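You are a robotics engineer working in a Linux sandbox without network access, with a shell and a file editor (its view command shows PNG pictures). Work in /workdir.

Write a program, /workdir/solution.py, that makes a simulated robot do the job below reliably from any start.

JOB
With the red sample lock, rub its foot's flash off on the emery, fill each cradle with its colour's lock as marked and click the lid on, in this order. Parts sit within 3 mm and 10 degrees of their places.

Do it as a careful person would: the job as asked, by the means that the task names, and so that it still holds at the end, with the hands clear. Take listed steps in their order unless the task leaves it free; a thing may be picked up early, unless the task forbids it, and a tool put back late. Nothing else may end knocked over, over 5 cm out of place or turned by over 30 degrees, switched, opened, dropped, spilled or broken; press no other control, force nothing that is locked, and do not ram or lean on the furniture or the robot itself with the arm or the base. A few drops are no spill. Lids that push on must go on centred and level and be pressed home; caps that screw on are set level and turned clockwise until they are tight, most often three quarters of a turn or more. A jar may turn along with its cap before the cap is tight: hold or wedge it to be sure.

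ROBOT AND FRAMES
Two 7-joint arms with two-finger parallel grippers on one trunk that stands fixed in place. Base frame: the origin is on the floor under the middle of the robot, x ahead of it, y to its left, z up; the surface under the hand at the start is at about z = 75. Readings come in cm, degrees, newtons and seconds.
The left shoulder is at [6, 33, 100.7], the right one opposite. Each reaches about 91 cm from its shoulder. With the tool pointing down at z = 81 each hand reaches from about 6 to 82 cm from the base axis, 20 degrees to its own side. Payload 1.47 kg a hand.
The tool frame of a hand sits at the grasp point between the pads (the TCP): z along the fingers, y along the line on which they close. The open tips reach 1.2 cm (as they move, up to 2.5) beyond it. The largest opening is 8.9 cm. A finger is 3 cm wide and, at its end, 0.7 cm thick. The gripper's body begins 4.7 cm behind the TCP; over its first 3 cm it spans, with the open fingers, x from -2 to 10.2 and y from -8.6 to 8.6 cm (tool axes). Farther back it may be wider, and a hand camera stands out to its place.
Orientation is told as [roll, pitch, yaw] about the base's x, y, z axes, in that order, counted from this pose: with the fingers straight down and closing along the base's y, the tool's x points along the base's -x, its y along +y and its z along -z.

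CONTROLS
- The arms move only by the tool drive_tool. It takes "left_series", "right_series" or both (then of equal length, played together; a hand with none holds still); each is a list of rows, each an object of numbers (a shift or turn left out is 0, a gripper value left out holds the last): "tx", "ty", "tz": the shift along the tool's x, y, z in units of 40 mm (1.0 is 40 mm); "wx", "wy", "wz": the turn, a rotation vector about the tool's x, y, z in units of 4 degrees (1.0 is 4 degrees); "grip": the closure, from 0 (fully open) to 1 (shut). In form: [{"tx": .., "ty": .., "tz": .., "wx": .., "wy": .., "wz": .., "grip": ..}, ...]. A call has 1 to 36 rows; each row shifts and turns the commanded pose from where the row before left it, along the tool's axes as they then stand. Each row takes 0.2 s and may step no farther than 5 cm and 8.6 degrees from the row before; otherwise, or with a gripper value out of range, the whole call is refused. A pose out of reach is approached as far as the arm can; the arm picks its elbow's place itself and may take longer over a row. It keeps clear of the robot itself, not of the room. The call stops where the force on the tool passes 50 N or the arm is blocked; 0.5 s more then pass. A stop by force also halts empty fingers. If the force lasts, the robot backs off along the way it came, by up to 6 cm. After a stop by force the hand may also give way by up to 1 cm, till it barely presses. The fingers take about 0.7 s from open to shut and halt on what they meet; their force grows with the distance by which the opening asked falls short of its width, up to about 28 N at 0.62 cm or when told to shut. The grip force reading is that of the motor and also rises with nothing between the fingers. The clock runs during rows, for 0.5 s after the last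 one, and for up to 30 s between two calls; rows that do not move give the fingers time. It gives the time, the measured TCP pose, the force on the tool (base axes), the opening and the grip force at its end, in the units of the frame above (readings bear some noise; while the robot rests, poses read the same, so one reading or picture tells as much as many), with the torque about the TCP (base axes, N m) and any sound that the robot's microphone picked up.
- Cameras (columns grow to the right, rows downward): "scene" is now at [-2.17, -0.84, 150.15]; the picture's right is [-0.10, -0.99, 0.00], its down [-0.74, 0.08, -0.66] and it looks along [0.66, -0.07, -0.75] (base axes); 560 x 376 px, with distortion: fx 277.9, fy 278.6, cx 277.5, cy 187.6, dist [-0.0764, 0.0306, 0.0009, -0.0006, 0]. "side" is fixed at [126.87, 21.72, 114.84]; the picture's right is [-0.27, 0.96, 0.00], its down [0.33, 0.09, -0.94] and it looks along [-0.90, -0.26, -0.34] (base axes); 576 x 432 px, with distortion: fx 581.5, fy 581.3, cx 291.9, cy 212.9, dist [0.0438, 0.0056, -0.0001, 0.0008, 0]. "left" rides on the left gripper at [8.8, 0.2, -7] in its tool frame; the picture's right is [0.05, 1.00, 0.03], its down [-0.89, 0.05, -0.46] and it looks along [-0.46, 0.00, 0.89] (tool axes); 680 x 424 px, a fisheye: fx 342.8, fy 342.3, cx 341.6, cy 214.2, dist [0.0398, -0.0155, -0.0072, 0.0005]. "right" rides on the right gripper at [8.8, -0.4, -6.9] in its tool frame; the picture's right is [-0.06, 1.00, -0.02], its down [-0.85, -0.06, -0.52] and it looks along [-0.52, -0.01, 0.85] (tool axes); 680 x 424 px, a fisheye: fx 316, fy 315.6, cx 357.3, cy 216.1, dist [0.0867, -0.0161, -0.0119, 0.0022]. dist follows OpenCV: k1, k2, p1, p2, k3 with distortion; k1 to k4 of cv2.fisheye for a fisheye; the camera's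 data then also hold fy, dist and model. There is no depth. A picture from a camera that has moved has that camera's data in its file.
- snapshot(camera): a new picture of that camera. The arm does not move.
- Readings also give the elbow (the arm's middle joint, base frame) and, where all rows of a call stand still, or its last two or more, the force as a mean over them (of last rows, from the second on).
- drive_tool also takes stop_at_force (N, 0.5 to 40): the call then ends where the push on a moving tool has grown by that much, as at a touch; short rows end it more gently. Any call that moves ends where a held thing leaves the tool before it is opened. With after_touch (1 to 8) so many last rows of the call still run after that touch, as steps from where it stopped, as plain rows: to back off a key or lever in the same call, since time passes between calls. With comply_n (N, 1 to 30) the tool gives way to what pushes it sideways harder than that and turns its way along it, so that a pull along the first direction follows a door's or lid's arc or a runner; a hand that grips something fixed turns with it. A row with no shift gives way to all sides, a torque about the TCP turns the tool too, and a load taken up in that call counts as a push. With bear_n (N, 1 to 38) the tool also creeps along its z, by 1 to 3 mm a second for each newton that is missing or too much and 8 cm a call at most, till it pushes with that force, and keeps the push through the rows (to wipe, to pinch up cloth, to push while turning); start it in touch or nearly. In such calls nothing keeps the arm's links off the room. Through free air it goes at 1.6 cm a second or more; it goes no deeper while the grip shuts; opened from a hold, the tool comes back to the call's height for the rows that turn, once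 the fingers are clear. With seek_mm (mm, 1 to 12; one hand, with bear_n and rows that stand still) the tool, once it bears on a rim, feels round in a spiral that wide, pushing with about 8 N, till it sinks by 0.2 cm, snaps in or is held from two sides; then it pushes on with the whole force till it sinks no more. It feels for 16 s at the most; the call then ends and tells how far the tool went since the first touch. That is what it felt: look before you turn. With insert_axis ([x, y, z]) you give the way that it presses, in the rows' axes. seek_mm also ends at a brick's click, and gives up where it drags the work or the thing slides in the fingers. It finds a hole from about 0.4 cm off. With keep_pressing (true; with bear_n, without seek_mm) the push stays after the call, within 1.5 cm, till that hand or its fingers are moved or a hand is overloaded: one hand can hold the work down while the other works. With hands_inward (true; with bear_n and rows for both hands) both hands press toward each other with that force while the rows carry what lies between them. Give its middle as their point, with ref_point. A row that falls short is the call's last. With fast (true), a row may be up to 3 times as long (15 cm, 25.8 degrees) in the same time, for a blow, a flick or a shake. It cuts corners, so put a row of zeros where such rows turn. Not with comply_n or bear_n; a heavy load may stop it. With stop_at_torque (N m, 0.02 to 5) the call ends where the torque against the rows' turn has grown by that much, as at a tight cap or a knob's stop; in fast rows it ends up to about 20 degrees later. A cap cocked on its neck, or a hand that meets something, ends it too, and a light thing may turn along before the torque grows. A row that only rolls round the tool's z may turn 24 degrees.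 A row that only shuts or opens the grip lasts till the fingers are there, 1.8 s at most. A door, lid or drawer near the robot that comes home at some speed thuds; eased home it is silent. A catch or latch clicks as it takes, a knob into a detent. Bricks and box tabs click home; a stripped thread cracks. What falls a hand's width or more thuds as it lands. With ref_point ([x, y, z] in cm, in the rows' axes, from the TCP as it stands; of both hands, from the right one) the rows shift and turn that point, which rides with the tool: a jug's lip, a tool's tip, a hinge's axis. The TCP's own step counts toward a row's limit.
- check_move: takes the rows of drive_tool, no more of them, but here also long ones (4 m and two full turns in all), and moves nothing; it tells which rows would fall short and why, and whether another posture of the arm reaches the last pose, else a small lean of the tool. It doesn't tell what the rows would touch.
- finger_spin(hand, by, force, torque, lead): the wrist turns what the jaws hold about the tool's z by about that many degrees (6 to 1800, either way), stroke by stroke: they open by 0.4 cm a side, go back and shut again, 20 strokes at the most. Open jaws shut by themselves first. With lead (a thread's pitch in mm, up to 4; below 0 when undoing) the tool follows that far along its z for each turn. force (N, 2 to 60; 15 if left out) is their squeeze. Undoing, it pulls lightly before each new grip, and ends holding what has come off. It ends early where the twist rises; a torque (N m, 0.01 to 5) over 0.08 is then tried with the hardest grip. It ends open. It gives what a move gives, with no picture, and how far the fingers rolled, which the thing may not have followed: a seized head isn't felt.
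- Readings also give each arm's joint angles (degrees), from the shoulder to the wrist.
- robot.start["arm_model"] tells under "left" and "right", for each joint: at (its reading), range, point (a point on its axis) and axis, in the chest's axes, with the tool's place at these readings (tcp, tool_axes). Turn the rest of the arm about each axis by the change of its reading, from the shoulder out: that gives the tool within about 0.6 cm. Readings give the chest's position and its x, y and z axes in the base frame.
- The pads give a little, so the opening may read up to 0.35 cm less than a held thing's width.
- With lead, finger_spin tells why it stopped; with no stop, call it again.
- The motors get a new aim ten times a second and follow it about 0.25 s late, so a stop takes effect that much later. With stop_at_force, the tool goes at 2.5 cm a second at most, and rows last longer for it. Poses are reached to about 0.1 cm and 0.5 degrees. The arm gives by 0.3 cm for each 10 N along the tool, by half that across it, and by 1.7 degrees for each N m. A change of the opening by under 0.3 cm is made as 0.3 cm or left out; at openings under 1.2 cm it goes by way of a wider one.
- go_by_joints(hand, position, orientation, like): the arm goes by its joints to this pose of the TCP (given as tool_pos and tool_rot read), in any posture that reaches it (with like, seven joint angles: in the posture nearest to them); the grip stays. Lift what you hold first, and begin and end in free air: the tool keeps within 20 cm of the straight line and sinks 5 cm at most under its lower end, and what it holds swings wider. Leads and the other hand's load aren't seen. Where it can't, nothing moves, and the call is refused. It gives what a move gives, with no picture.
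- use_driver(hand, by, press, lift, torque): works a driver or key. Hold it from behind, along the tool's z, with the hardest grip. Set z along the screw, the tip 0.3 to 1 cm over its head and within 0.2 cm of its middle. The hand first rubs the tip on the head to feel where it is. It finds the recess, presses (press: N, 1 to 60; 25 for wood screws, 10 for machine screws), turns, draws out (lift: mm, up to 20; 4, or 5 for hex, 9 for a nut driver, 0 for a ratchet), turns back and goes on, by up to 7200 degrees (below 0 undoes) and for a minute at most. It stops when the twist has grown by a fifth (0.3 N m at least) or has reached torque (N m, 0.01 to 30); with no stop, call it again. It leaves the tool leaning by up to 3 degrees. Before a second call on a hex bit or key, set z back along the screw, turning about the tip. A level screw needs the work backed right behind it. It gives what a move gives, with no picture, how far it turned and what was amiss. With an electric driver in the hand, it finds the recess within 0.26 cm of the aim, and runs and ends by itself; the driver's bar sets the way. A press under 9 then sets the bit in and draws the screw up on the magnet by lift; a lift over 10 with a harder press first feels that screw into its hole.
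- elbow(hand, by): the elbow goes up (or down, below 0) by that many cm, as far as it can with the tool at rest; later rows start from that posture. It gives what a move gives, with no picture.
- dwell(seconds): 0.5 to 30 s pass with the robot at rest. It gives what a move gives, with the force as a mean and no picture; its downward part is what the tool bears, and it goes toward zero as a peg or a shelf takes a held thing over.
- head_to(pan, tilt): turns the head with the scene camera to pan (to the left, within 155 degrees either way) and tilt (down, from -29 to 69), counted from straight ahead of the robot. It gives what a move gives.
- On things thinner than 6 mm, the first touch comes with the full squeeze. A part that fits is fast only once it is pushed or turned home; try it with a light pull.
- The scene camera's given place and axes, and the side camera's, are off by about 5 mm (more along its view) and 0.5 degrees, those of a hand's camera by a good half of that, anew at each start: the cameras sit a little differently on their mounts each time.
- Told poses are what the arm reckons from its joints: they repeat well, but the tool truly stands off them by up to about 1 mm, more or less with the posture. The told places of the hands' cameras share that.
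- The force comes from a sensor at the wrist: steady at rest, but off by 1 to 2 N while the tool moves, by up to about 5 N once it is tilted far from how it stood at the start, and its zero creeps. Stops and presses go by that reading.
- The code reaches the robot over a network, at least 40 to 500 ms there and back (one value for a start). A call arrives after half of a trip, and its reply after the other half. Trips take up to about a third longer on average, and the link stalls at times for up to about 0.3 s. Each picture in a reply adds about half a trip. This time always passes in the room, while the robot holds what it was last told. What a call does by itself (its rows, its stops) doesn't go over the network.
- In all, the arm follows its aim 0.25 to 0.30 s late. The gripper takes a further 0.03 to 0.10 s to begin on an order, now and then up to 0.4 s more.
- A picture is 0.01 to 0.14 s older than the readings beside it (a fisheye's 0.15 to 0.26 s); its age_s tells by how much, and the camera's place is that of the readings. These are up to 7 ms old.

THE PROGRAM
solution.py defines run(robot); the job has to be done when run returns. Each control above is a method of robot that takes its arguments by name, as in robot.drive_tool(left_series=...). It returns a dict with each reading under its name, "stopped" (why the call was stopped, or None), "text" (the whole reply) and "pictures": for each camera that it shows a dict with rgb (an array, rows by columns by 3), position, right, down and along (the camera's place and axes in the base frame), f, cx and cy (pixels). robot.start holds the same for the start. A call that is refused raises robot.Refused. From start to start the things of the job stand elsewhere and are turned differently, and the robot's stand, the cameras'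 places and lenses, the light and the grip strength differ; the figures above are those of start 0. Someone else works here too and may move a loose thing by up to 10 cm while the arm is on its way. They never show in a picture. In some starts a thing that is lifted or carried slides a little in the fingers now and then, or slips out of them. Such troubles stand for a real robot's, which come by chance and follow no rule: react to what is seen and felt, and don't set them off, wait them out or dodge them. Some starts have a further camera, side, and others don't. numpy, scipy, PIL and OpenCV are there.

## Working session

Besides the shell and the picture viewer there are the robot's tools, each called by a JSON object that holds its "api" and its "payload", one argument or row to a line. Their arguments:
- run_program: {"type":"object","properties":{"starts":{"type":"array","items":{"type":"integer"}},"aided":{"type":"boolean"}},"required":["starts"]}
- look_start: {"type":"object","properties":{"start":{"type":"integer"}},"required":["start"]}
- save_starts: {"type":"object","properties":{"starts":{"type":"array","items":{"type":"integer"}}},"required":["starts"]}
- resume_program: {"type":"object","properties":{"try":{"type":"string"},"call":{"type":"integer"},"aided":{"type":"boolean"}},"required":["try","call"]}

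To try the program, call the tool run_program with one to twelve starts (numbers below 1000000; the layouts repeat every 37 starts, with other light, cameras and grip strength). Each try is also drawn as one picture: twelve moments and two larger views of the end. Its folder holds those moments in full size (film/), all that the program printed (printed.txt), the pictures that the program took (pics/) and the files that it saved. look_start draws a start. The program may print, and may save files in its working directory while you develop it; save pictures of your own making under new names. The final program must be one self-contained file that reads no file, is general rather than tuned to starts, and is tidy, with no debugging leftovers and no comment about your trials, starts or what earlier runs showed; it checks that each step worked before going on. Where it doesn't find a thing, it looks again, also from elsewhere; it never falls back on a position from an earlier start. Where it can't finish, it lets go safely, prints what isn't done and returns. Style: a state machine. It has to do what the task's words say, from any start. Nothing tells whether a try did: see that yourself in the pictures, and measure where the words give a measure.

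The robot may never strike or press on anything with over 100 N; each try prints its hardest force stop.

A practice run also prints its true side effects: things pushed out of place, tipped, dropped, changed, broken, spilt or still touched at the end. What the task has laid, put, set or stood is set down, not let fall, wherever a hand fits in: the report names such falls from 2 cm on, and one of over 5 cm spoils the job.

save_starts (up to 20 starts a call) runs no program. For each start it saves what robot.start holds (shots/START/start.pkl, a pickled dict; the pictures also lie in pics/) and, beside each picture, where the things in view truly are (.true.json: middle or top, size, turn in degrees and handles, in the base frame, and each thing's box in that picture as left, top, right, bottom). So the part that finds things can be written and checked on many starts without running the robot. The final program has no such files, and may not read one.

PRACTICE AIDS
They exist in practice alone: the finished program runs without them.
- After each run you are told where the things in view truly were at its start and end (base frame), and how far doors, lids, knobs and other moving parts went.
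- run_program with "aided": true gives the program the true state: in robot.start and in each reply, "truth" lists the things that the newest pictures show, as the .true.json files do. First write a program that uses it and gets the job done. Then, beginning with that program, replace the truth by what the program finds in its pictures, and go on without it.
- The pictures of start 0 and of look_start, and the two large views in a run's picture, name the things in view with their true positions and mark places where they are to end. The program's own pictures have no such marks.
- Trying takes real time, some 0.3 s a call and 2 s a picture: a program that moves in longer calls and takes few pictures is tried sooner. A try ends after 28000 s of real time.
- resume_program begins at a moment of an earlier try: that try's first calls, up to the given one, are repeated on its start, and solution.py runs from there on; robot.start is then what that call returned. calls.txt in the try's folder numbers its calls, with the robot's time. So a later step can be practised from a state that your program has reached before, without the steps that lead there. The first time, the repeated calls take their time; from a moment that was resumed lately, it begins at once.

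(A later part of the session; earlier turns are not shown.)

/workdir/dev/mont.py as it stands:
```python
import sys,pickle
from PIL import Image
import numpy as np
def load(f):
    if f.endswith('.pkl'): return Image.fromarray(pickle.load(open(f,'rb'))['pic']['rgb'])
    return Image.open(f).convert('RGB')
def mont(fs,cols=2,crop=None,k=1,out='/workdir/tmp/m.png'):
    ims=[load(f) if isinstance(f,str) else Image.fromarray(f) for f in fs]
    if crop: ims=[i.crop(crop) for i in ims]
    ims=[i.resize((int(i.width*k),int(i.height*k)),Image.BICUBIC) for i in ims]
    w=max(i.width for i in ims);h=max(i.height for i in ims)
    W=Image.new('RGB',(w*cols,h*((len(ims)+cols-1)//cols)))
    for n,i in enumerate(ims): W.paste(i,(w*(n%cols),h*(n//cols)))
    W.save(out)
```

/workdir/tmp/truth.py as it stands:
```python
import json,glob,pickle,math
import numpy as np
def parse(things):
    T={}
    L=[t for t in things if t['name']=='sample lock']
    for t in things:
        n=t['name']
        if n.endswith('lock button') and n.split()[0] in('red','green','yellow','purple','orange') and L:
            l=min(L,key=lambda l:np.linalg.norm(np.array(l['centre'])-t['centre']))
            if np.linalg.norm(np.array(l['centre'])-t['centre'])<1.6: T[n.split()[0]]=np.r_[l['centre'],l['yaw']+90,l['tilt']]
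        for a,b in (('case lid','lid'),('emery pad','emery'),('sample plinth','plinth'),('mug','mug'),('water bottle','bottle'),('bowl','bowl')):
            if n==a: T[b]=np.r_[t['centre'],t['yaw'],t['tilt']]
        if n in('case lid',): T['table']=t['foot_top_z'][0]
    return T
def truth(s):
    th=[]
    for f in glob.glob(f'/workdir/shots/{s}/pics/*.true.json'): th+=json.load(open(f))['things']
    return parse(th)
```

```bash
cd /workdir && cat tmp/foot.py tmp/lib.py tmp/ed.py; for s in 11 13 15 16 17 18 19 20 21 22 23 24; do echo -n "$s: "; grep -i flash runs/025_start$s/log.txt | tr '\n' ' '; echo; done
```

```text
exec(open('tmp/lib.py').read())
ims=[]
fs=sum([sorted(glob.glob('runs/%s*/*_inspect-*.pkl'%a)) for a in sys.argv[1:]],[])
for f in fs:
    v,d=loadv(f); pl,s=fit_shape(v,lock_shape(MIXES['red']),d['places']['red'])
    ys,zs=np.meshgrid(np.arange(-.7,.7,.008),np.arange(1.3,-.1,-.008))
    rgb,_=v.sample(to_world(pl,np.dstack([np.full_like(ys,-1.15),ys,zs])))
    im=u8(rgb*1.1/np.median(rgb[0,70:105,0])); cv2.putText(im,'%s %.2f'%(f[5:].split('/')[0].replace('start',''),flash_left(v,pl)),(2,172),0,.45,(0,0,255),1)
    ims.append(im)
mont(ims,cols=8 if len(ims)>12 else 6)
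import sys,glob,pickle,time; sys.path[:0]=['/workdir/dev','/workdir/tmp']
for f in sorted(glob.glob('/workdir/src/*.py')): exec(compile(open(f).read(),f,'exec'))
from truth import *
from mont import *
np.set_printoptions(suppress=True,linewidth=170,precision=2)
def loadv(f):
    d=pickle.load(open(f,'rb')); return View(d['pic'],d['pos'],d['axes'],d['width']).corrected(d.get('err',np.zeros(6))),d
def tablez(T):
    for k in T:
        if k in HUES: return T[k][2]-.53
    return T.get('table',75)
def u8(x): return np.clip(x*200,0,255).astype(np.uint8)
def log(*a): pass
def sub(f,a,b):
    s=open(f).read(); assert s.count(a)==1,(f,a,s.count(a)); open(f,'w').write(s.replace(a,b))
def between(f,a,b,new):
    s=open(f).read(); i=s.index(a); j=s.index(b,i) if b else len(s); open(f,'w').write(s[:i]+new+s[j:])
A,B,C,D,E_,F=['/workdir/src/'+n+'.py' for n in ('a_geo','b_view','c_fit','d_arm','e_bench','f_job')]
11: #11 flash 0.28 0.77 [-9.82 0.53 10.62] #17 flash 0.28 0.80 [-9.89 0.44 10.57] #23 flash 0.05 0.81 [-9.79 0.52 10.57] #29 flash 0.06 0.83 [-9.92 0.58 10.58] 
13: #14 flash 0.31 0.87 [-11.26 -0.11 10.13] #20 flash 0.04 0.88 [-11.32 0.09 10.09] #26 flash 0.04 0.88 [-11.27 0.13 10.13] 
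15: #21 flash 0.46 0.73 [-7.51 1.21 9.78] #27 flash 0.36 0.71 [-7.48 1.18 9.91] #33 flash 0.55 0.76 [-7.61 1.11 9.75] #39 flash 0.44 0.74 [-7.59 1.02 9.75] #45 flash 0.53 0.74 [-7.58 0.92 9.77] #51 flash 0.34 0.78 [-7.51 0.89 9.81] #57 flash 0.28 0.75 [-7.55 0.85 9.78] #63 flash 0.32 0.83 [-7.57 0.77 9.91] #69 flash 0.34 0.70 [-7.54 0.86 9.83] #75 flash 0.46 0.72 [-7.58 0.82 9.89] 
16: #15 flash 0.03 0.85 [-11.09 -0.94 9.68] #21 flash 0.07 0.72 [-7.70 -0.76 9.68] 
17: #16 flash 0.06 0.82 [-9.15 0.50 10.32] #22 flash 0.08 0.75 [-9.19 0.43 10.37] 
18: #21 flash 0.05 0.70 [-8.35 0.28 10.50] #27 flash 0.07 0.71 [-8.23 0.29 10.48] 
19: #13 flash 0.03 0.76 [-9.61 -0.40 9.95] #19 flash 0.02 0.80 [-9.69 -0.58 9.97] 
20: #12 flash 0.08 0.85 [-9.19 -0.06 10.55] #18 flash 0.03 0.86 [-9.28 0.16 10.61] 
21: #23 flash 0.10 0.69 [-6.07 1.48 12.99] #29 flash 0.11 0.73 [-6.04 1.49 12.99] #35 flash 0.16 0.71 [-6.11 1.46 13.07] #41 flash 0.12 0.72 [-6.15 1.49 12.98] #47 flash 0.11 0.69 [-6.12 1.56 13.02] #53 flash 0.10 0.72 [-6.07 1.53 12.94] #59 flash 0.11 0.70 [-6.02 1.57 12.99] #65 flash 0.12 0.76 [-6.09 1.58 13.12] #71 flash 0.11 0.74 [-6.16 1.62 12.96] #79 flash 0.02 0.80 [-10.06 -0.72 10.10] 
22: #15 flash 0.05 0.72 [-8.09 0.48 9.44] #21 flash 0.06 0.78 [-8.05 0.49 9.57] 
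23: #17 flash 0.52 0.80 [-10.82 0.70 10.20] #23 flash 0.28 0.81 [-10.66 1.02 10.27] #29 flash 0.39 0.75 [-10.02 -0.38 10.19] #35 flash 0.05 0.73 [-9.91 -0.17 10.22] #41 flash 0.07 0.78 [-10.69 -1.20 10.19] 
24: #15 flash 0.08 0.75 [-8.94 0.51 9.69] #21 flash 0.06 0.73 [-8.96 0.46 9.74] 
```

```bash
cd /workdir && sed -n 1,75p runs/025_start15/log.txt | cut -c1-220; ls runs/025_start15 | head -50; ls runs/025_start15/film
```

```text
#1 calib left [0.25 0.06 -0.00 0.00 0.03 0.26] 0.73
#6 letters 0.03 0.01 [green yellow red purple orange]
#7 block lid [43.79 13.49 74.90 72.00] 0.47
#7 block emery [55.29 -8.91 74.90 0.00] 0.54
#8 block lid [14.89 40.98 74.90 168.00] 0.38
#8 block emery [11.12 65.98 74.90 80.00] 0.35
#8 hues [359.21 21.80 50.52 131.13 254.37] 5
#9 block lid [15.77 42.49 74.90 164.00] 0.22
#10 block lid [15.23 42.21 74.90 176.00] 0.32
#11 block lid [49.25 38.76 74.90 84.00] 0.21
#12 block lid [43.67 13.30 74.90 76.00] 0.79
#13 block lid [43.48 13.08 74.90 72.00] 0.92
#13 fit lid [43.77 13.09 74.90 71.04] 0.55
#14 block emery [48.16 57.80 74.90 176.00] 0.81
#15 block emery [48.44 57.47 74.90 176.00] 0.93
#15 fit emery [48.22 57.58 74.90 176.61] 0.42
#15 table 74.79 -0.11
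#16 block emery [48.32 57.61 74.79 176.00] 0.95
#16 fit emery [48.21 57.62 74.79 175.95] 0.65
#17 lock red [33.83 51.88 74.79 30.06] 0.54 0.26
#17 route red left 0 None
#18 second red [-0.02 -0.06 0.00 0.12] 0.71
#18 ground 0.04
#19 second emery [-0.04 0.01 0.00 -0.32] 0.79
#19 rubq [14.20 46.70 -22.10 99.90 -50.40 78.90 140.90] 3.49 2.00 [-2.95 -0.31 4.16]
#19 shift 0.08
#19 rubtouch [-0.03 0.04 -0.05]
#19 rub -0.02 [-3.30 -3.00 6.20]
#19 rub -0.04 [-3.40 -3.20 6.40]
#19 rub -0.05 [-2.20 -2.60 4.50]
#19 rub -0.07 [-2.30 -2.70 4.90]
#19 rub -0.09 [-3.20 -2.80 5.40]
#19 rub -0.08 [-2.50 -2.50 5.10]
#19 rub -0.10 [-3.20 -3.00 6.20]
#19 rub -0.14 [-2.80 -2.80 5.50]
#19 rub -0.15 [-3.20 -2.90 5.80]
#19 rub -0.16 [-3.20 -2.80 6.00]
#19 rub -0.17 [-3.00 -2.50 5.30]
#19 rub -0.17 [-3.30 -2.50 5.80]
#20 lock red [33.95 51.98 74.79 29.92] 0.66 0.25
#21 flash 0.46 0.73 [-7.51 1.21 9.78]
#22 block emery [48.41 57.41 74.79 176.00] 0.92
#22 fit emery [48.22 57.57 74.79 175.98] 0.68
#23 lock red [33.98 52.00 74.79 30.18] 0.66 0.26
#23 route red left 0 None
#24 second red [-0.09 -0.06 0.00 -0.27] 0.66
#24 ground 0.05
#25 second emery [-0.05 0.05 0.00 -0.34] 0.79
#25 rubq [18.80 48.10 -27.90 100.50 -46.50 76.20 138.70] 1.87 2.00 [-2.96 -0.27 4.16]
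#25 shift 0.07
#25 rubtouch [-0.08 0.02 -0.01]
#25 rub 0.01 [-1.50 -2.10 3.50]
#25 rub -0.02 [-2.50 -2.40 4.80]
#25 rub -0.04 [-2.30 -1.10 4.00]
#25 rub -0.04 [-4.00 -3.40 7.30]
#25 rub -0.05 [-2.90 -2.80 5.80]
#25 rub -0.06 [-2.70 -2.20 5.10]
#25 rub -0.08 [-2.20 -2.20 5.30]
#25 rub -0.13 [-2.80 -2.10 5.10]
#25 rub -0.14 [-2.50 -2.40 5.10]
#25 rub -0.15 [-3.00 -2.70 6.50]
#25 rub -0.16 [-3.40 -2.80 6.40]
#25 rub -0.16 [-4.10 -3.70 7.90]
#26 lock red [34.06 52.23 74.79 28.96] 0.67 0.22
#27 flash 0.36 0.71 [-7.48 1.18 9.91]
#28 block emery [48.33 57.49 74.79 176.00] 0.94
#28 fit emery [48.30 57.51 74.79 176.38] 0.62
#29 lock red [34.13 52.26 74.79 28.90] 0.74 0.23
#29 route red left 0 None
#30 second red [-0.12 -0.04 0.00 0.02] 0.71
#30 ground 0.03
#31 second emery [-0.11 0.11 0.00 -0.67] 0.76
#31 rubq [11.80 46.30 -19.20 99.40 -51.40 80.60 141.10] 3.49 2.02 [-3.01 -0.22 4.16]
#31 shift 0.10
#31 rubtouch [0.02 0.05 -0.06]
000_calibrate-survey.pkl
001_calibrate-survey.pkl
002_wide_looks-locate.pkl
003_wide_looks-locate.pkl
004_wide_looks-locate.pkl
005_wide_looks-locate.pkl
006_locate-read_plinth.pkl
007_wide_looks-find_locks.pkl
008_wide_looks-find_locks.pkl
009_wide_looks-locate.pkl
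010_wide_looks-locate.pkl
011_wide_looks-locate.pkl
012_wide_looks-locate.pkl
013_locate-survey.pkl
014_wide_looks-locate.pkl
015_locate-survey.pkl
016_locate-rub.pkl
017_locate-take.pkl
018_take-rub.pkl
019_rub-<module>.pkl
020_locate-inspect.pkl
021_inspect-<module>.pkl
022_locate-rub.pkl
023_locate-take.pkl
024_take-rub.pkl
025_rub-<module>.pkl
026_locate-inspect.pkl
027_inspect-<module>.pkl
028_locate-rub.pkl
029_locate-take.pkl
030_take-rub.pkl
031_rub-<module>.pkl
032_locate-inspect.pkl
033_inspect-<module>.pkl
034_locate-rub.pkl
035_locate-take.pkl
036_take-rub.pkl
037_rub-<module>.pkl
038_locate-inspect.pkl
039_inspect-<module>.pkl
040_locate-rub.pkl
041_locate-take.pkl
042_take-rub.pkl
043_rub-<module>.pkl
044_locate-inspect.pkl
045_inspect-<module>.pkl
046_locate-rub.pkl
047_locate-take.pkl
048_take-rub.pkl
049_rub-<module>.pkl
00_0s.png
01_60s.png
02_120s.png
03_204s.png
04_323s.png
05_516s.png
06_740s.png
07_1022s.png
08_1261s.png
09_1561s.png
10_1827s.png
11_2166s.png
```

```bash
cd /workdir && cat src/d_arm.py src/e_bench.py dev/dbg.py
```

```text
# ---------------------------------------------------------------- arms

class Setback(Exception):
    """A step did not work; the state machine decides what to do about it."""


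def row_of(step):
    """A row for drive_tool from a shift (cm) and a turn (degrees) in the tool's axes."""
    return dict(zip(('tx', 'ty', 'tz', 'wx', 'wy', 'wz'), (step / 4).tolist()))


class Chain:
    """An arm's kinematics, for many postures at once (joint angles in radians)."""

    def __init__(self, start, side):
        model, chest = start['arm_model'][side], np.array(start['chest axes']).T
        self.at = np.radians(model['at'])
        self.low, self.high = np.radians(np.array(model['range']) + [14, -14]).T
        self.low[3] = math.radians(46)  # keeps the elbow short of straight
        self.points = np.array(model['point']) @ chest.T + start['chest position']
        self.axes = np.array(model['axis']) @ chest.T
        self.tcp = chest @ model['tcp'] + start['chest position']
        self.tool = Rotation.from_matrix(chest @ np.array(model['tool_axes']).T).as_matrix()
        self.shoulder = self.points[0]

    def forward(self, joints):
        """The TCP, the tool's axes, and each joint's point and axis."""
        spin, shift, points, axes = np.eye(3)[None], np.zeros((len(joints), 3)), [], []
        for point, axis, angle in zip(self.points, self.axes, (joints - self.at).T):
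            points.append(spin @ point + shift)
            spin = spin @ Rotation.from_rotvec(np.outer(angle, axis)).as_matrix()
            axes.append(spin @ axis)
            shift = points[-1] - spin @ point
        return spin @ self.tcp + shift, spin @ self.tool, np.stack(points, 1), np.stack(axes, 1)

    def inverse(self, positions, orientations):
        """Elbow-up postures for these poses, and which of them reach well within the joints' ranges."""
        joints = np.tile(np.radians([0, 20, 0, 90, 0, 70, 0]), (len(positions), 1))
        offsets = positions - self.shoulder
        joints[:, 0] = np.arctan2(offsets[:, 1], offsets[:, 0]) * np.sign(self.axes[0, 2])
        moving = [0, 1, 3, 4, 5, 6]
        for count in range(24):
            tcp, tool, points, axes = self.forward(joints)
            if count == 0:
                rest = tool.transpose(0, 2, 1) @ orientations
                roll = np.arctan2(rest[:, 1, 0] - rest[:, 0, 1], rest[:, 0, 0] + rest[:, 1, 1])
                joints[:, 6] = roll * np.sign(self.axes[6] @ self.tool[:, 2])
                continue
            miss = np.c_[(positions - tcp) / 30,
                         Rotation.from_matrix(orientations @ tool.transpose(0, 2, 1)).as_rotvec()]
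            rates = np.concatenate([np.cross(axes, tcp[:, None] - points) / 30, axes], 2)[:, moving]
            step = np.linalg.solve(rates @ rates.transpose(0, 2, 1) + 2e-3 * np.eye(6), rates @ miss[..., None])[..., 0]
            joints[:, moving] += step * np.minimum(1, 0.4 / (np.abs(step).max(1, keepdims=True) + 1e-9))
            joints[:, :6] = np.clip(joints[:, :6], self.low[:6], self.high[:6])
            joints[:, 6] = wrap(joints[:, 6], 2 * np.pi)
        return joints, (np.linalg.norm(miss, axis=1) < 2e-3) & (np.abs(joints[:, 6]) < self.high[6])

    def balls(self, joints, width):
        """Middles and radii of balls that stand for the arm; the first six are the fingertips."""
        half = width / 2
        hand = np.r_[fingertips(width), box((-1.5, 1.5), (-half - 1.5, half + 1.5), [-1]),
                     box((-2, 2), (-half - 4.2, half + 4.2), [-4.7]),
                     box((-3.7, 3.7), (-6, 0, 6), [-8.5]), box((7.5, 10.5), (-2.5, 2.5), [-6]),
                     box([12], (-2.5, 2.5), [-10]), box([-6], (-2, 0, 2), (-8.5, -10.5, -12.5))]
        wrist = box([0], [0], (-15, -19, -23, -27))
        tcp, tool, points, _ = self.forward(joints)
        middles = np.concatenate([np.r_[hand, wrist] @ tool.transpose(0, 2, 1) + tcp[:, None],
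                                  np.linspace(points[:, 5], points[:, 3], 4, axis=1)], 1)
        return middles, np.r_[np.zeros(len(hand)), np.full(4, 4.6), np.full(4, 6.5)]


class Arm:
    """One arm's readings and plain moves. `readings` is shared by both arms."""

    def __init__(self, robot, side, readings):
        self.robot, self.side, self.readings = robot, side, readings
        self.chain = Chain(robot.start, side)
        self.camera_error, self.calibrated = np.zeros(6), False
        self.sounds = []
        self.last_view = self._view(robot.start['pictures'][side])

    @property
    def position(self):
        return np.array(self.readings[self.side + '_tool_pos'], float)

    @property
    def axes(self):
        return turn('xyz', self.readings[self.side + '_tool_rot']) @ TOOL_DOWN

    @property
    def joints(self):
        return np.radians(self.readings[self.side + '_joint angles'])

    @property
    def width(self):
        return self.readings[self.side + '_width']

    @property
    def force(self):
        return np.array(self.readings[self.side + '_wrist_force'], float)

    def drive(self, rows, **options):
        for first in range(0, len(rows), 36):
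            reply = self.robot.drive_tool(**{self.side + '_series': rows[first:first + 36]}, **options)
            self.readings.update(reply)
            self.sounds += [reply['heard']] if reply.get('heard') else []
            if reply['stopped']:
                break
        return reply

    def rows(self, poses, step):
        """Rows that lead from the present pose through these poses."""
        rows, here, axes = [], self.position, self.axes
        for position, orientation in poses:
            spin = Rotation.from_matrix(axes.T @ orientation).as_rotvec()
            count = math.ceil(max(np.linalg.norm(position - here) / step, angle_between(axes, orientation) / 8, 1))
            for _ in range(count):
                rows.append(row_of(np.r_[axes.T @ (position - here), np.degrees(spin)] / count))
                axes = axes @ Rotation.from_rotvec(spin / count).as_matrix()
            here = position
        return rows

    def is_at(self, position, axes, cm, degrees):
        return np.linalg.norm(self.position - position) < cm and angle_between(self.axes, axes) < degrees

    def follow(self, poses, step=3.5):
        reply = self.drive(self.rows(poses, step))
        if reply['stopped'] or not self.is_at(*poses[-1], 1.0, 4):
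            raise Setback(f"the {self.side} hand fell short: {reply['stopped']}")

    def move(self, position, axes=None, step=2.0):
        self.follow([(position, self.axes if axes is None else axes)], step)

    def rise(self, height):
        self.drive(self.rows([(self.position + UP * height, self.axes)], 1.5))

    def settle(self, position, axes):
        """Go to a pose nearby as exactly as the arm can."""
        for _ in range(3):
            if not self.is_at(position, axes, 0.04, 0.2):
                self.move(position, axes)

    def approach(self, position, axes):
        """Come straight down to a pose, stopping at anything in the way."""
        self.settle(np.r_[position[:2], self.position[2]], axes)
        if self.drive(self.rows([(position, axes)], 0.4), stop_at_force=5)['stopped']:
            raise Setback('something is in the way')
        self.settle(position, axes)

    def touch(self, depth, force=2.5):
        """Sink by up to `depth`; tells whether something was met."""
        return bool(self.drive(self.rows([(self.position - UP * depth, self.axes)], 0.07),
                               stop_at_force=force)['stopped'])

    def bear(self, rows, force, **options):
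        """Play rows while pushing straight down."""
        return self.drive(rows, bear_n=force, insert_axis=(self.axes.T @ -UP).tolist(), **options)

    def open_to(self, width):
        if abs(self.width - width) > 0.15:
            self.drive([{'grip': 1 - width / 8.89}])

    def jump(self, position, axes):
        """Go by the joints, high over the table, into the elbow-up posture."""
        joints, _ = self.chain.inverse(position[None], axes[None])
        angles = Rotation.from_matrix(axes @ TOOL_DOWN).as_euler('xyz', degrees=True)
        self.readings.update(self.robot.go_by_joints(hand=self.side, position=position.tolist(),
                                                     orientation=angles.tolist(), like=np.degrees(joints[0]).tolist()))

    def _view(self, picture):
        return View(picture, self.position, self.axes, self.width).corrected(self.camera_error)

    def look(self):
        self.last_view = self._view(self.robot.snapshot(camera=self.side)['pictures'][self.side])
        return self.last_view


# ---------------------------------------------------------------- grasps
# A grasp is the tool's position and axes in the frame of the thing, and a cost.

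def leaning_grasp(flip, tilt, corner_x, corner_z, width, cost, roll=0):
    """A grasp across the thing, given by where the fingertips' lowest corners are."""
    axes = downward(flip, tilt)
    offset = [corner_x, 0, corner_z] - axes @ [1.5 if tilt < 0 else -1.5, 0, tip_length(width)]
    pivot = UP * LOCK_RADIUS
    return turn('x', roll) @ (offset - pivot + UP * abs(roll) * 0.03) + pivot, turn('x', roll) @ axes, cost


def grasps_for(name):
    """A thing's grasps; the first one of a lock leaves its foot standing out, for rubbing."""
    if name == 'lid':
        grasps, width, depth, floor = [], SIZES['lid'][1], 1.6, 0.4
        variants = [(middle, 0, abs(middle) * 0.6) for middle in (0, -2, 2, -4, 4)]
    else:
        width, depth, floor = 2 * LOCK_RADIUS, 0.5, 0.0
        grasps = [leaning_grasp(180, -6, 2.38, floor, width, 9.0)]
        variants = [(-0.25, 0, 0.0), (-0.25, -7, 4.0), (-0.25, 7, 4.0)]
    for flip, tilt, (middle, roll, cost) in itertools.product((0, 180), (0, 12, -12, 22, -22, 32, 42, 52), variants):
        slope = math.tan(math.radians(abs(tilt))) + 1e-9
        corner = (min(depth / slope, 3) - depth * slope) / 2 * (-1 if (tilt < 0) != (flip > 0) else 1)
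        grasps.append(leaning_grasp(flip, tilt, middle + corner, floor, width, cost + (tilt / 25) ** 2, roll))
    return tuple(np.array(column) for column in zip(*grasps))


def pose_at(place, offsets, axes):
    return to_world(place, offsets), turn('z', place[3]) @ axes


# ---------------------------------------------------------------- the bench

class Bench:
    """What is known of the things on the table, and how the working arm moves among them."""

    def __init__(self, robot):
        readings = dict(robot.start)
        self.arms = {side: Arm(robot, side, readings) for side in ('left', 'right')}
        self.arm = None
        self.table = ROUGH_TABLE
        self.places = {}  # of the things that lie or stand free on the table
        self.held = None  # the held thing's name, and the tool's position and axes in its frame
        self.worktop = None  # points that are known to be on the table
        self.setbacks = 0  # since the last step that was done
        head = robot.start['pictures']['scene']
        gaze = np.array(head['along'])
        self.centre = head['position'] + gaze * (self.table - head['position'][2]) / gaze[2]

    def room(self, arm, joints, width, ignore=()):
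        """For each posture, how far each of the arm's balls is over whatever is under it."""
        middles, radii = arm.chain.balls(joints, width)
        ground = np.full(middles.shape[:2], self.table)
        for name, place in self.places.items():
            if name not in ignore:
                over = gap_to(name, place, middles) < 0.7 * radii + 1.2
                ground[over] = np.maximum(ground[over], place[2] + SIZES[name][2])
        return middles[..., 2] - radii - ground

    def rate(self, arm, positions, axes, width, margin, ignore=()):
        """The costs of poses: infinite where out of reach or too near something, and higher where
        the arm is cramped or comes low beyond the job's things, among whatever else stands there."""
        joints, reached = arm.chain.inverse(positions, axes)
        known = [footprint(name, place) for name, place in self.places.items()]
        known += [self.centre] + [each.chain.shoulder for each in self.arms.values()]
        walls = ConvexHull(np.vstack(known)[:, :2]).equations
        middles, radii = arm.chain.balls(joints, width)
        beyond = (middles[..., :2] @ walls[:, :2].T + walls[:, 2]).max(2) + radii
        costs = np.maximum(beyond - 0.6 * (middles[..., 2] - self.table), 0).max(1) / 4
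        slack = np.degrees(np.minimum(joints - arm.chain.low, arm.chain.high - joints))
        costs += np.maximum(1 - slack / 15, 0).sum(1)
        fits = self.room(arm, joints, width, ignore)[:, 6:].min(1) > margin
        return np.where(reached & fits, costs, np.inf), joints

    def travel(self, position, axes):
        """Go to a pose the way the joints would, raised wherever hand or load need that to clear things."""
        arm = self.arm
        goal = arm.chain.inverse(position[None], axes[None])[0][0]
        path = np.linspace(arm.joints, goal, math.ceil(np.degrees(np.abs(goal - arm.joints)).max() / 5) + 2)
        tcp, tool, _, _ = arm.chain.forward(path)
        tcp += np.linspace(arm.position - tcp[0], position - tcp[-1], len(path))
        lowest = fingertips(arm.width)
        if self.held:
            name, offset, grasp = self.held
            lowest = np.r_[lowest, (footprint(name, np.zeros(4)) - offset - UP * SAG * (name == 'lid')) @ grasp]
            level = Rotation.from_rotvec(np.cross(tool @ grasp[2], UP)).as_matrix() @ tool
            joints, reached = arm.chain.inverse(tcp, level)
            if name == 'lid' and reached.all():
                path, tool = joints, level
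        gaps = np.minimum(self.room(arm, path, arm.width).min(1) - 1,
                          (tool[:, 2] @ lowest.T).min(1) + tcp[:, 2] - self.table - HOVER)
        arm.follow([*zip(tcp - np.outer(gaps.clip(None, 0), UP), tool), (position, axes)])
        if not self.held and abs(arm.joints[2]) > 0.25 and \
                self.room(arm, np.linspace(arm.joints, goal, 9), arm.width).min() > 1.2:
            arm.jump(position, axes)

    def perch(self):
        """The pose, high over the work, by which the working arm comes and goes."""
        shoulder = self.arm.chain.shoulder
        bearing = heading(self.centre - shoulder)
        reach = np.clip(np.linalg.norm((self.centre - shoulder)[:2]), 42, 58)
        return to_world(np.r_[shoulder[:2], ROUGH_TABLE + 32, bearing], [reach, 0, 0]), downward(bearing + 180)

    def park(self, arm):
        outward = np.sign(arm.chain.shoulder[1])
        if arm is self.arm:
            self.travel(*self.perch())
        else:
            arm.move(np.maximum(arm.position, [-np.inf, -np.inf, ROUGH_TABLE + 32]))
        arm.jump(np.array([30, 45 * outward, ROUGH_TABLE + 32]), downward(110 * outward))
        self.arm = None

    def use(self, arm):
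        """Make this the working arm; the other one waits out of its way."""
        if self.arm is not arm:
            if self.arm:
                self.park(self.arm)
            self.arm = arm
            arm.open_to(NARROW)
            arm.jump(*self.perch())

    def look_at(self, points, distance, sight=-UP, yaw=None):
        """Take a picture of these points from a good pose, looking along `sight` if the arm can."""
        arm, target = self.arm, points.mean(0)
        arm.open_to(NARROW)
        last, camera = arm.last_view, arm.last_view.from_tool()
        yaws, tilts, ups, rights = np.transpose(list(itertools.product(
            range(-180, 180, 15), (-20, 0, 20), (22, 12, 2), (-25, 0, 25))))
        axes = turn('z', yaws[:, None]) @ TOOL_DOWN @ turn('y', tilts[:, None])
        sights = (axes @ camera.axes @ turn('xy', np.c_[ups, rights]))[..., 2]
        over_tips = (axes @ (camera.origin - box((-1.5, 1.5), [0], [2.5])).T)[:, 2].max(1)
        distances = np.maximum(distance, (self.table + HOVER + over_tips - target[2]) / -sights[:, 2])
        positions = target - sights * distances[:, None] - axes @ camera.origin
        shown = last.shows(last.project((points - positions[:, None]) @ axes @ last.tool_axes.T + last.tool_pos))
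        costs, joints = self.rate(arm, positions, axes, arm.width, 1.5)
        costs += np.degrees(np.arccos(np.clip(sights @ sight, -1, 1))) / 10 + distances / 3 + np.abs(rights) / 50
        costs += 25 * (1 - shown.mean(1))
        costs += np.abs(joints - arm.joints).max(1) / 2 if yaw is None else np.abs(wrap(yaws - yaw)) / 15
        best = costs.argmin()
        if costs[best] == np.inf:
            raise Setback('no pose gives a view')
        self.travel(positions[best], axes[best])
        return arm.look()

    def grasp_costs(self, arm, name, place, on=None):
        """The cost of each of a thing's grasps, were it at this place (and on that other thing)."""
        offsets, axes, _ = grasps_for(name)
        width = WIDE if name == 'lid' else NARROW
        positions, axes = pose_at(place, offsets, axes)
        costs, joints = self.rate(arm, positions, axes, width, 0.5, (name,))
        costs[~arm.chain.inverse(positions + UP * HOVER, axes)[1]] = np.inf
        tips = arm.chain.balls(joints, width)[0][:, :6]
        for other, there in self.places.items():
            if other not in (name, on):
                costs += 25 * np.maximum(0.4 - gap_to(other, there, tips).min(1), 0)
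        return costs

    def free_places(self, name):
        """Places on the worktop to set a thing down on, as handy as may be for either arm or both."""
        worktop = self.worktop
        walls = ConvexHull(worktop[:, :2]).equations
        spots = box(*[np.arange(worktop[:, k].min(), worktop[:, k].max()) for k in (0, 1)], [self.table])
        free = (spots[:, :2] @ walls[:, :2].T + walls[:, 2]).max(1) < -SIZES[name][1]
        for other, place in self.places.items():
            if other != name:
                free &= gap_to(other, place, spots) > SIZES[name][0] / 2 + 2.5
        if not free.any():
            return []
        left, right = (np.linalg.norm(spots[free] - arm.chain.shoulder, axis=1) for arm in self.arms.values())
        picks = {np.abs(reach - 55).argmin() for reach in (left, right, np.maximum(left, right))}
        return [np.r_[spots[free][pick], yaw] for pick in picks for yaw in range(0, 360, 30)]

    def route(self, name, goal_costs):
        """The arm and grasp with which to take a thing, and the place where it has to be set down
        and taken anew (None if one grasp serves both ends). `goal_costs` rates an arm's grasps at the goal."""
        arms, own = list(self.arms.values()), grasps_for(name)[2]
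        own = own + np.random.default_rng(self.setbacks).random(len(own)) * self.setbacks  # another way each time
        here = np.array([self.grasp_costs(arm, name, self.places[name]) + own + 1.5 * (arm is not self.arm)
                         for arm in arms])
        goal = np.array([goal_costs(arm) for arm in arms])
        options = [(here + goal, None)]
        if (here + goal).min() > here.min() + (goal + own).min() + 4:
            for place in self.free_places(name):
                between = np.array([self.grasp_costs(arm, name, place) for arm in arms])
                options.append((here + between + (between + goal + own).min() + 4, place))
        costs, place = min(options, key=lambda option: option[0].min())
        if costs.min() == np.inf:
            raise Setback(f'no way to carry the {name}')
        side, grasp = np.unravel_index(costs.argmin(), costs.shape)
        return arms[side], grasp, place

    def carry(self, place, height):
        """Bring the held thing over a place."""
        position, axes = pose_at(place, *self.held[1:])
        self.travel(position + UP * height, axes)
        self.check_hold()

    def holding(self):
        return self.held and -0.35 < self.arm.width - 1.03 * SIZES[self.held[0]][1] < 0.1

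    def check_hold(self):
        if not self.holding():
            raise Setback(f'the {self.held[0]} is not in the hand')

    def held_place(self):
        _, offset, grasp = self.held
        axes = self.arm.axes @ grasp.T
        return np.r_[self.arm.position - axes @ offset, heading(axes[:, 0])]

    def hover(self, name, place, offset, axes):
        self.arm.open_to(WIDE if name == 'lid' else NARROW)
        self.travel(*pose_at(place, offset + UP * HOVER, axes))

    def grip(self, name, place, offset, axes):
        """From the hover, come down round a thing and shut the fingers on it."""
        arm = self.arm
        if name == 'lid':
            arm.approach(*pose_at(place, offset, axes))
        else:
            arm.approach(*pose_at(place, offset + UP * 0.4, axes))
            arm.touch(0.8)
            log('ground', arm.position[2] - place[2] - offset[2])
            if arm.position[2] - place[2] - offset[2] > 0.3:
                raise Setback(f'the fingers do not get down beside the {name}')
        arm.drive([{'grip': 1.0}])
        self.held = name, offset + [to_local(place, arm.position)[0] - offset[0], 0, 0], axes
        if not self.holding():
            self.let_go()
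            raise Setback(f'the fingers did not shut on the {name}')
        self.places.pop(name, None)

    def lower(self, place, gap):
        """Lower the held thing from `gap` over a place until it touches; gives how high over it that was."""
        position, axes = pose_at(place, *self.held[1:])
        self.arm.approach(position + UP * gap, axes)
        self.arm.touch(gap + 0.4)
        self.check_hold()
        return self.arm.position[2] - position[2]

    def let_go(self):
        self.arm.open_to(WIDE if self.held[0] == 'lid' else NARROW - 0.2)
        self.held = None
        self.arm.rise(HOVER)

    def set_down(self, place):
        self.carry(place, HOVER)
        self.lower(place, SIZES[self.held[0]][2])
        self.places[self.held[0]] = place
        self.let_go()




# ---- debugging
import pickle
_S = {'n': 0, 'job': None, 'T': {}, 'f': open('log.txt', 'w')}
def _fmt(a):
    if isinstance(a, (float, np.floating)): return '%.2f' % a
    if isinstance(a, (np.ndarray, list, tuple)): return '[' + ' '.join(_fmt(x) for x in a) + ']'
    return str(a)
def log(*a):
    print('#%d' % (_S['n'] - 1), *[_fmt(x) for x in a], file=_S['f'], flush=True)
def _look(self):
    d = self.robot.snapshot(camera=self.side); j = _S['job']
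    import inspect
    who = [f.function for f in inspect.stack(0)[1:6] if f.function not in ('look_at', 'run', '_run')][:2]
    pickle.dump(dict(pic=d['pictures'][self.side], pos=self.position, axes=self.axes, width=self.width, err=self.camera_error,
                     truth=parse(d.get('truth') or []), side=self.side, held=j.held, places=dict(j.places), table=j.table,
                     filled=list(j.filled)), open('%03d_%s.pkl' % (_S['n'], '-'.join(who)), 'wb'))
    _S['n'] += 1
    for k, t in parse(d.get('truth') or []).items():
        if k == 'table': continue
        if j.held and j.held[0] == k: _S['T'].pop(k, None); continue
        o = _S['T'].get(k)
        if o is not None and np.linalg.norm(o[:3] - t[:3]) > 0.25: log('MOVED', k, o, t)
        _S['T'][k] = t
    self.last_view = self._view(d['pictures'][self.side])
    return self.last_view
Arm.look = _look
_drive0 = Arm.drive
def _drive(self, rows, **o):
    r = _drive0(self, rows, **o)
    if r.get('heard') or (r['stopped'] and o.get('stop_at_force', 9) > 3): log('CALL', r.get('heard'), '|', r['stopped'], self.position, self.width)
    return r
Arm.drive = _drive
def run(robot):
    _S['job'] = Job(robot)
    _S['job'].run()
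```

```bash
cd /workdir && for d in runs/02[0-5]_*; do echo -n "$d: "; grep rubq $d/log.txt | head -1 | cut -d' ' -f3- | tr '\n' ' '; grep " rub " $d/log.txt | sed -n 2p | cut -d' ' -f3- | tr '\n' ' '; grep flash $d/log.txt | awk '{printf "%s ", $3}'; echo; done; cat tmp/sh.py; grep -n "bear_n" runs/025_start15/calls.txt | head -5 | cut -c1-600
```

```text
runs/020_start0: [54.20 94.80 -83.40 71.10 -27.80 -19.00 116.30] 3.49 -0.64 [0.20 3.60 6.50] None 0.15 0.11 0.18 0.20 0.05 
runs/020_start1: [20.90 54.40 -30.20 91.80 -38.90 80.50 135.50] 3.42 -0.55 [-2.30 -3.40 7.40] None 0.49 0.06 
runs/020_start5: [13.20 49.50 -19.20 93.10 -37.70 92.70 143.50] 3.43 -0.39 [-1.70 -2.30 5.70] None 0.05 
runs/020_start6: [18.20 51.80 -17.80 89.30 -46.70 87.00 139.40] 3.57 -0.27 [-2.30 -2.90 7.20] None 0.05 
runs/020_start7: [10.50 62.50 -23.10 69.40 -31.70 102.50 135.50] 3.48 -0.27 [-0.40 -2.60 8.20] None 0.02 
runs/020_start8: rub no way to carry the red 
runs/021_start10: [61.90 95.00 -88.10 81.50 -57.20 -16.10 150.60] 3.74 2.20 [-0.12 1.62 4.16] -0.66 [-1.30 2.90 5.60] 0.58 0.53 0.48 0.37 0.04 0.09 
runs/021_start11: [48.30 93.60 -80.00 73.20 -26.60 -14.60 114.10] 3.60 2.20 [1.15 1.32 4.16] rub the emery is no longer where it was 0.39 
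runs/021_start12: [-22.60 95.40 81.10 77.10 18.30 -20.20 -107.10] 3.71 2.20 [1.17 1.13 4.16] -0.57 [1.50 3.50 5.60] 0.45 0.49 0.39 0.39 0.04 0.04 
runs/021_start13: [56.10 96.50 -89.60 75.50 -58.60 -16.60 153.30] 3.55 2.11 [1.33 -0.27 4.16] rub the emery is no longer where it was 
runs/021_start14: [51.70 73.50 -48.80 64.50 -67.90 16.50 127.00] 3.42 2.20 [1.53 0.53 4.16] -0.46 [0.80 3.80 5.00] 0.49 0.31 0.43 0.23 0.04 0.06 
runs/021_start2: [62.50 92.20 -82.40 88.30 -32.80 -16.70 121.60] 3.63 2.20 [1.05 1.24 4.16] -0.43 [-0.90 2.00 6.30] 0.30 0.25 0.04 0.03 
runs/021_start3: [68.10 98.10 -85.20 94.30 -22.40 -26.10 116.70] 3.53 2.20 [1.28 1.00 4.16] -0.60 [-0.30 2.90 6.00] 0.57 0.49 0.27 0.02 0.02 
runs/021_start4: [24.60 47.60 -29.90 100.60 -43.30 78.60 138.00] 3.61 2.20 [-1.44 0.74 4.16] -0.47 [-2.70 -2.20 8.50] 0.37 0.38 0.33 0.03 0.05 
runs/021_start8: [-8.20 88.00 64.50 65.50 0.80 -17.50 -71.70] 3.45 1.09 [5.69 2.34 4.16] -0.20 [1.30 -1.40 5.40] 0.24 0.05 0.05 
runs/021_start9: [28.40 29.30 -30.10 130.00 -88.30 56.50 155.10] 3.46 2.20 [-3.12 -1.26 4.16] -0.37 [-3.40 0.50 7.10] 0.07 0.02 
runs/022_start15: 
runs/022_start16: 
runs/022_start19: 
runs/023_start17: 
runs/023_start19: 
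runs/023_start20: 
runs/024_start19: 
runs/024_start21: 
runs/024_start23: 
runs/025_start11: [48.10 94.10 -81.40 72.30 -31.60 -14.50 119.80] 3.38 2.20 [1.21 1.38 4.16] -0.32 [-0.50 4.00 6.20] 0.28 0.28 0.05 0.06 
runs/025_start13: [38.50 62.90 -35.50 73.80 -117.30 18.70 159.80] 3.50 2.12 [1.35 -0.27 4.16] -0.33 [-1.40 2.90 5.60] 0.31 0.04 0.04 
runs/025_start15: [14.20 46.70 -22.10 99.90 -50.40 78.90 140.90] 3.49 2.00 [-2.95 -0.31 4.16] -0.04 [-3.40 -3.20 6.40] 0.46 0.36 0.55 0.44 0.53 0.34 0.28 0.32 0.34 0.46 
runs/025_start16: [12.40 56.40 -13.90 78.20 -53.80 86.50 134.10] 3.44 2.20 [-0.60 -1.55 4.16] -0.11 [-3.60 -2.90 6.30] 0.03 0.07 
runs/025_start17: [11.90 42.10 -19.40 108.40 -67.30 68.60 144.80] 3.50 2.20 [-0.60 1.57 4.16] -0.23 [-3.70 -0.20 4.70] 0.06 0.08 
runs/025_start18: [48.20 61.70 -41.50 80.40 -93.70 22.50 146.00] 3.41 2.20 [0.84 1.34 4.16] -0.11 [-2.30 3.10 6.70] 0.05 0.07 
runs/025_start19: [-11.70 93.30 75.40 73.80 10.10 -17.80 -94.30] 3.56 2.20 [1.42 -0.37 4.16] -0.29 [3.30 0.80 6.40] 0.03 0.02 
runs/025_start20: [54.80 70.80 -60.80 82.20 -93.90 8.00 159.80] 3.62 2.20 [-0.38 1.42 4.16] -0.13 [-1.00 2.20 5.60] 0.08 0.03 
runs/025_start21: [1.60 35.70 4.80 113.40 -70.00 85.20 150.80] 3.52 2.20 [-1.47 0.73 4.16] -0.15 [-3.70 0.00 3.30] 0.10 0.11 0.16 0.12 0.11 0.10 0.11 0.12 0.11 0.02 
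runs/025_start22: [16.10 62.60 -16.00 68.20 -49.30 90.50 130.80] 3.46 2.20 [2.33 0.06 4.16] -0.05 [-3.40 -3.00 5.90] 0.05 0.06 
runs/025_start23: [-23.40 99.70 91.00 69.30 31.20 -23.20 -127.70] 3.54 2.20 [-0.54 0.16 4.16] -0.52 [-0.60 2.40 5.90] 0.52 0.28 0.39 0.05 0.07 
runs/025_start24: [61.90 92.90 -84.60 68.80 -45.40 -15.10 134.00] 3.62 2.20 [0.43 1.60 4.16] -0.23 [0.30 1.60 6.10] 0.08 0.06 
exec(open('tmp/lib.py').read())
mont([u8(loadv(glob.glob('runs/'+f+'*.pkl')[0])[0].rgb) for f in sys.argv[1:]],cols=3,k=.66)
```

```bash
cd /workdir && python3 - <<'E'
exec(open('tmp/lib.py').read())
ims=[]
for f in ['016_locate-rub','019_rub-<module>','018_take-rub','021_inspect-<module>']:
    d=pickle.load(open('runs/025_start15/%s.pkl'%f,'rb')); ims.append(np.array(d['pic']['rgb'])); print(f,{k:v for k,v in d['truth'].items()})
mont(ims,cols=2)
E
```

```text
016_locate-rub {'lid': array([  43.8,   13. ,   76.2, -109. ,    0. ]), 'table': 74.9, 'orange': array([39. , 51.5, 75.4, 69. , 90. ]), 'purple': array([41.5, 47.8, 75.4,  5. , 90. ]), 'emery': array([ 48.4,  57.5,  75.6, -94. ,   0. ]), 'red': array([33.7, 51.7, 75.4, 30. , 90. ]), 'plinth': array([ 49.7,  38.9,  75.8, -97. ,   0. ]), 'green': array([35. , 33.8, 75.4, 16. , 90. ])}
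019_rub-<module> {'lid': array([  43.8,   13. ,   76.2, -109. ,    0. ]), 'table': 74.9, 'red': array([ 53.4,  53.3,  81.3, 116. ,  11. ]), 'emery': array([ 48.4,  57.5,  75.6, -94. ,   0. ]), 'purple': array([41.5, 47.8, 75.4,  5. , 90. ]), 'plinth': array([ 49.7,  38.9,  75.8, -97. ,   0. ]), 'orange': array([39. , 51.5, 75.4, 69. , 90. ])}
018_take-rub {'lid': array([  43.8,   13. ,   76.2, -109. ,    0. ]), 'table': 74.9, 'red': array([33.7, 51.7, 75.4, 30. , 90. ]), 'orange': array([39. , 51.5, 75.4, 69. , 90. ]), 'purple': array([41.5, 47.8, 75.4,  5. , 90. ]), 'emery': array([ 48.4,  57.5,  75.6, -94. ,   0. ]), 'green': array([35. , 33.8, 75.4, 16. , 90. ]), 'plinth': array([ 49.7,  38.9,  75.8, -97. ,   0. ]), 'yellow': array([ 39.6,  24.8,  75.4, 255. ,  90. ])}
021_inspect-<module> {'lid': array([  43.8,   13. ,   76.2, -109. ,    0. ]), 'table': 74.9, 'orange': array([39. , 51.5, 75.4, 69. , 90. ]), 'red': array([33.8, 51.8, 75.4, 30. , 90. ]), 'purple': array([41.5, 47.8, 75.4,  5. , 90. ]), 'emery': array([ 48.4,  57.5,  75.6, -94. ,   0. ]), 'green': array([35. , 33.8, 75.4, 16. , 90. ]), 'plinth': array([ 49.7,  38.9,  75.8, -97. ,   0. ])}
```

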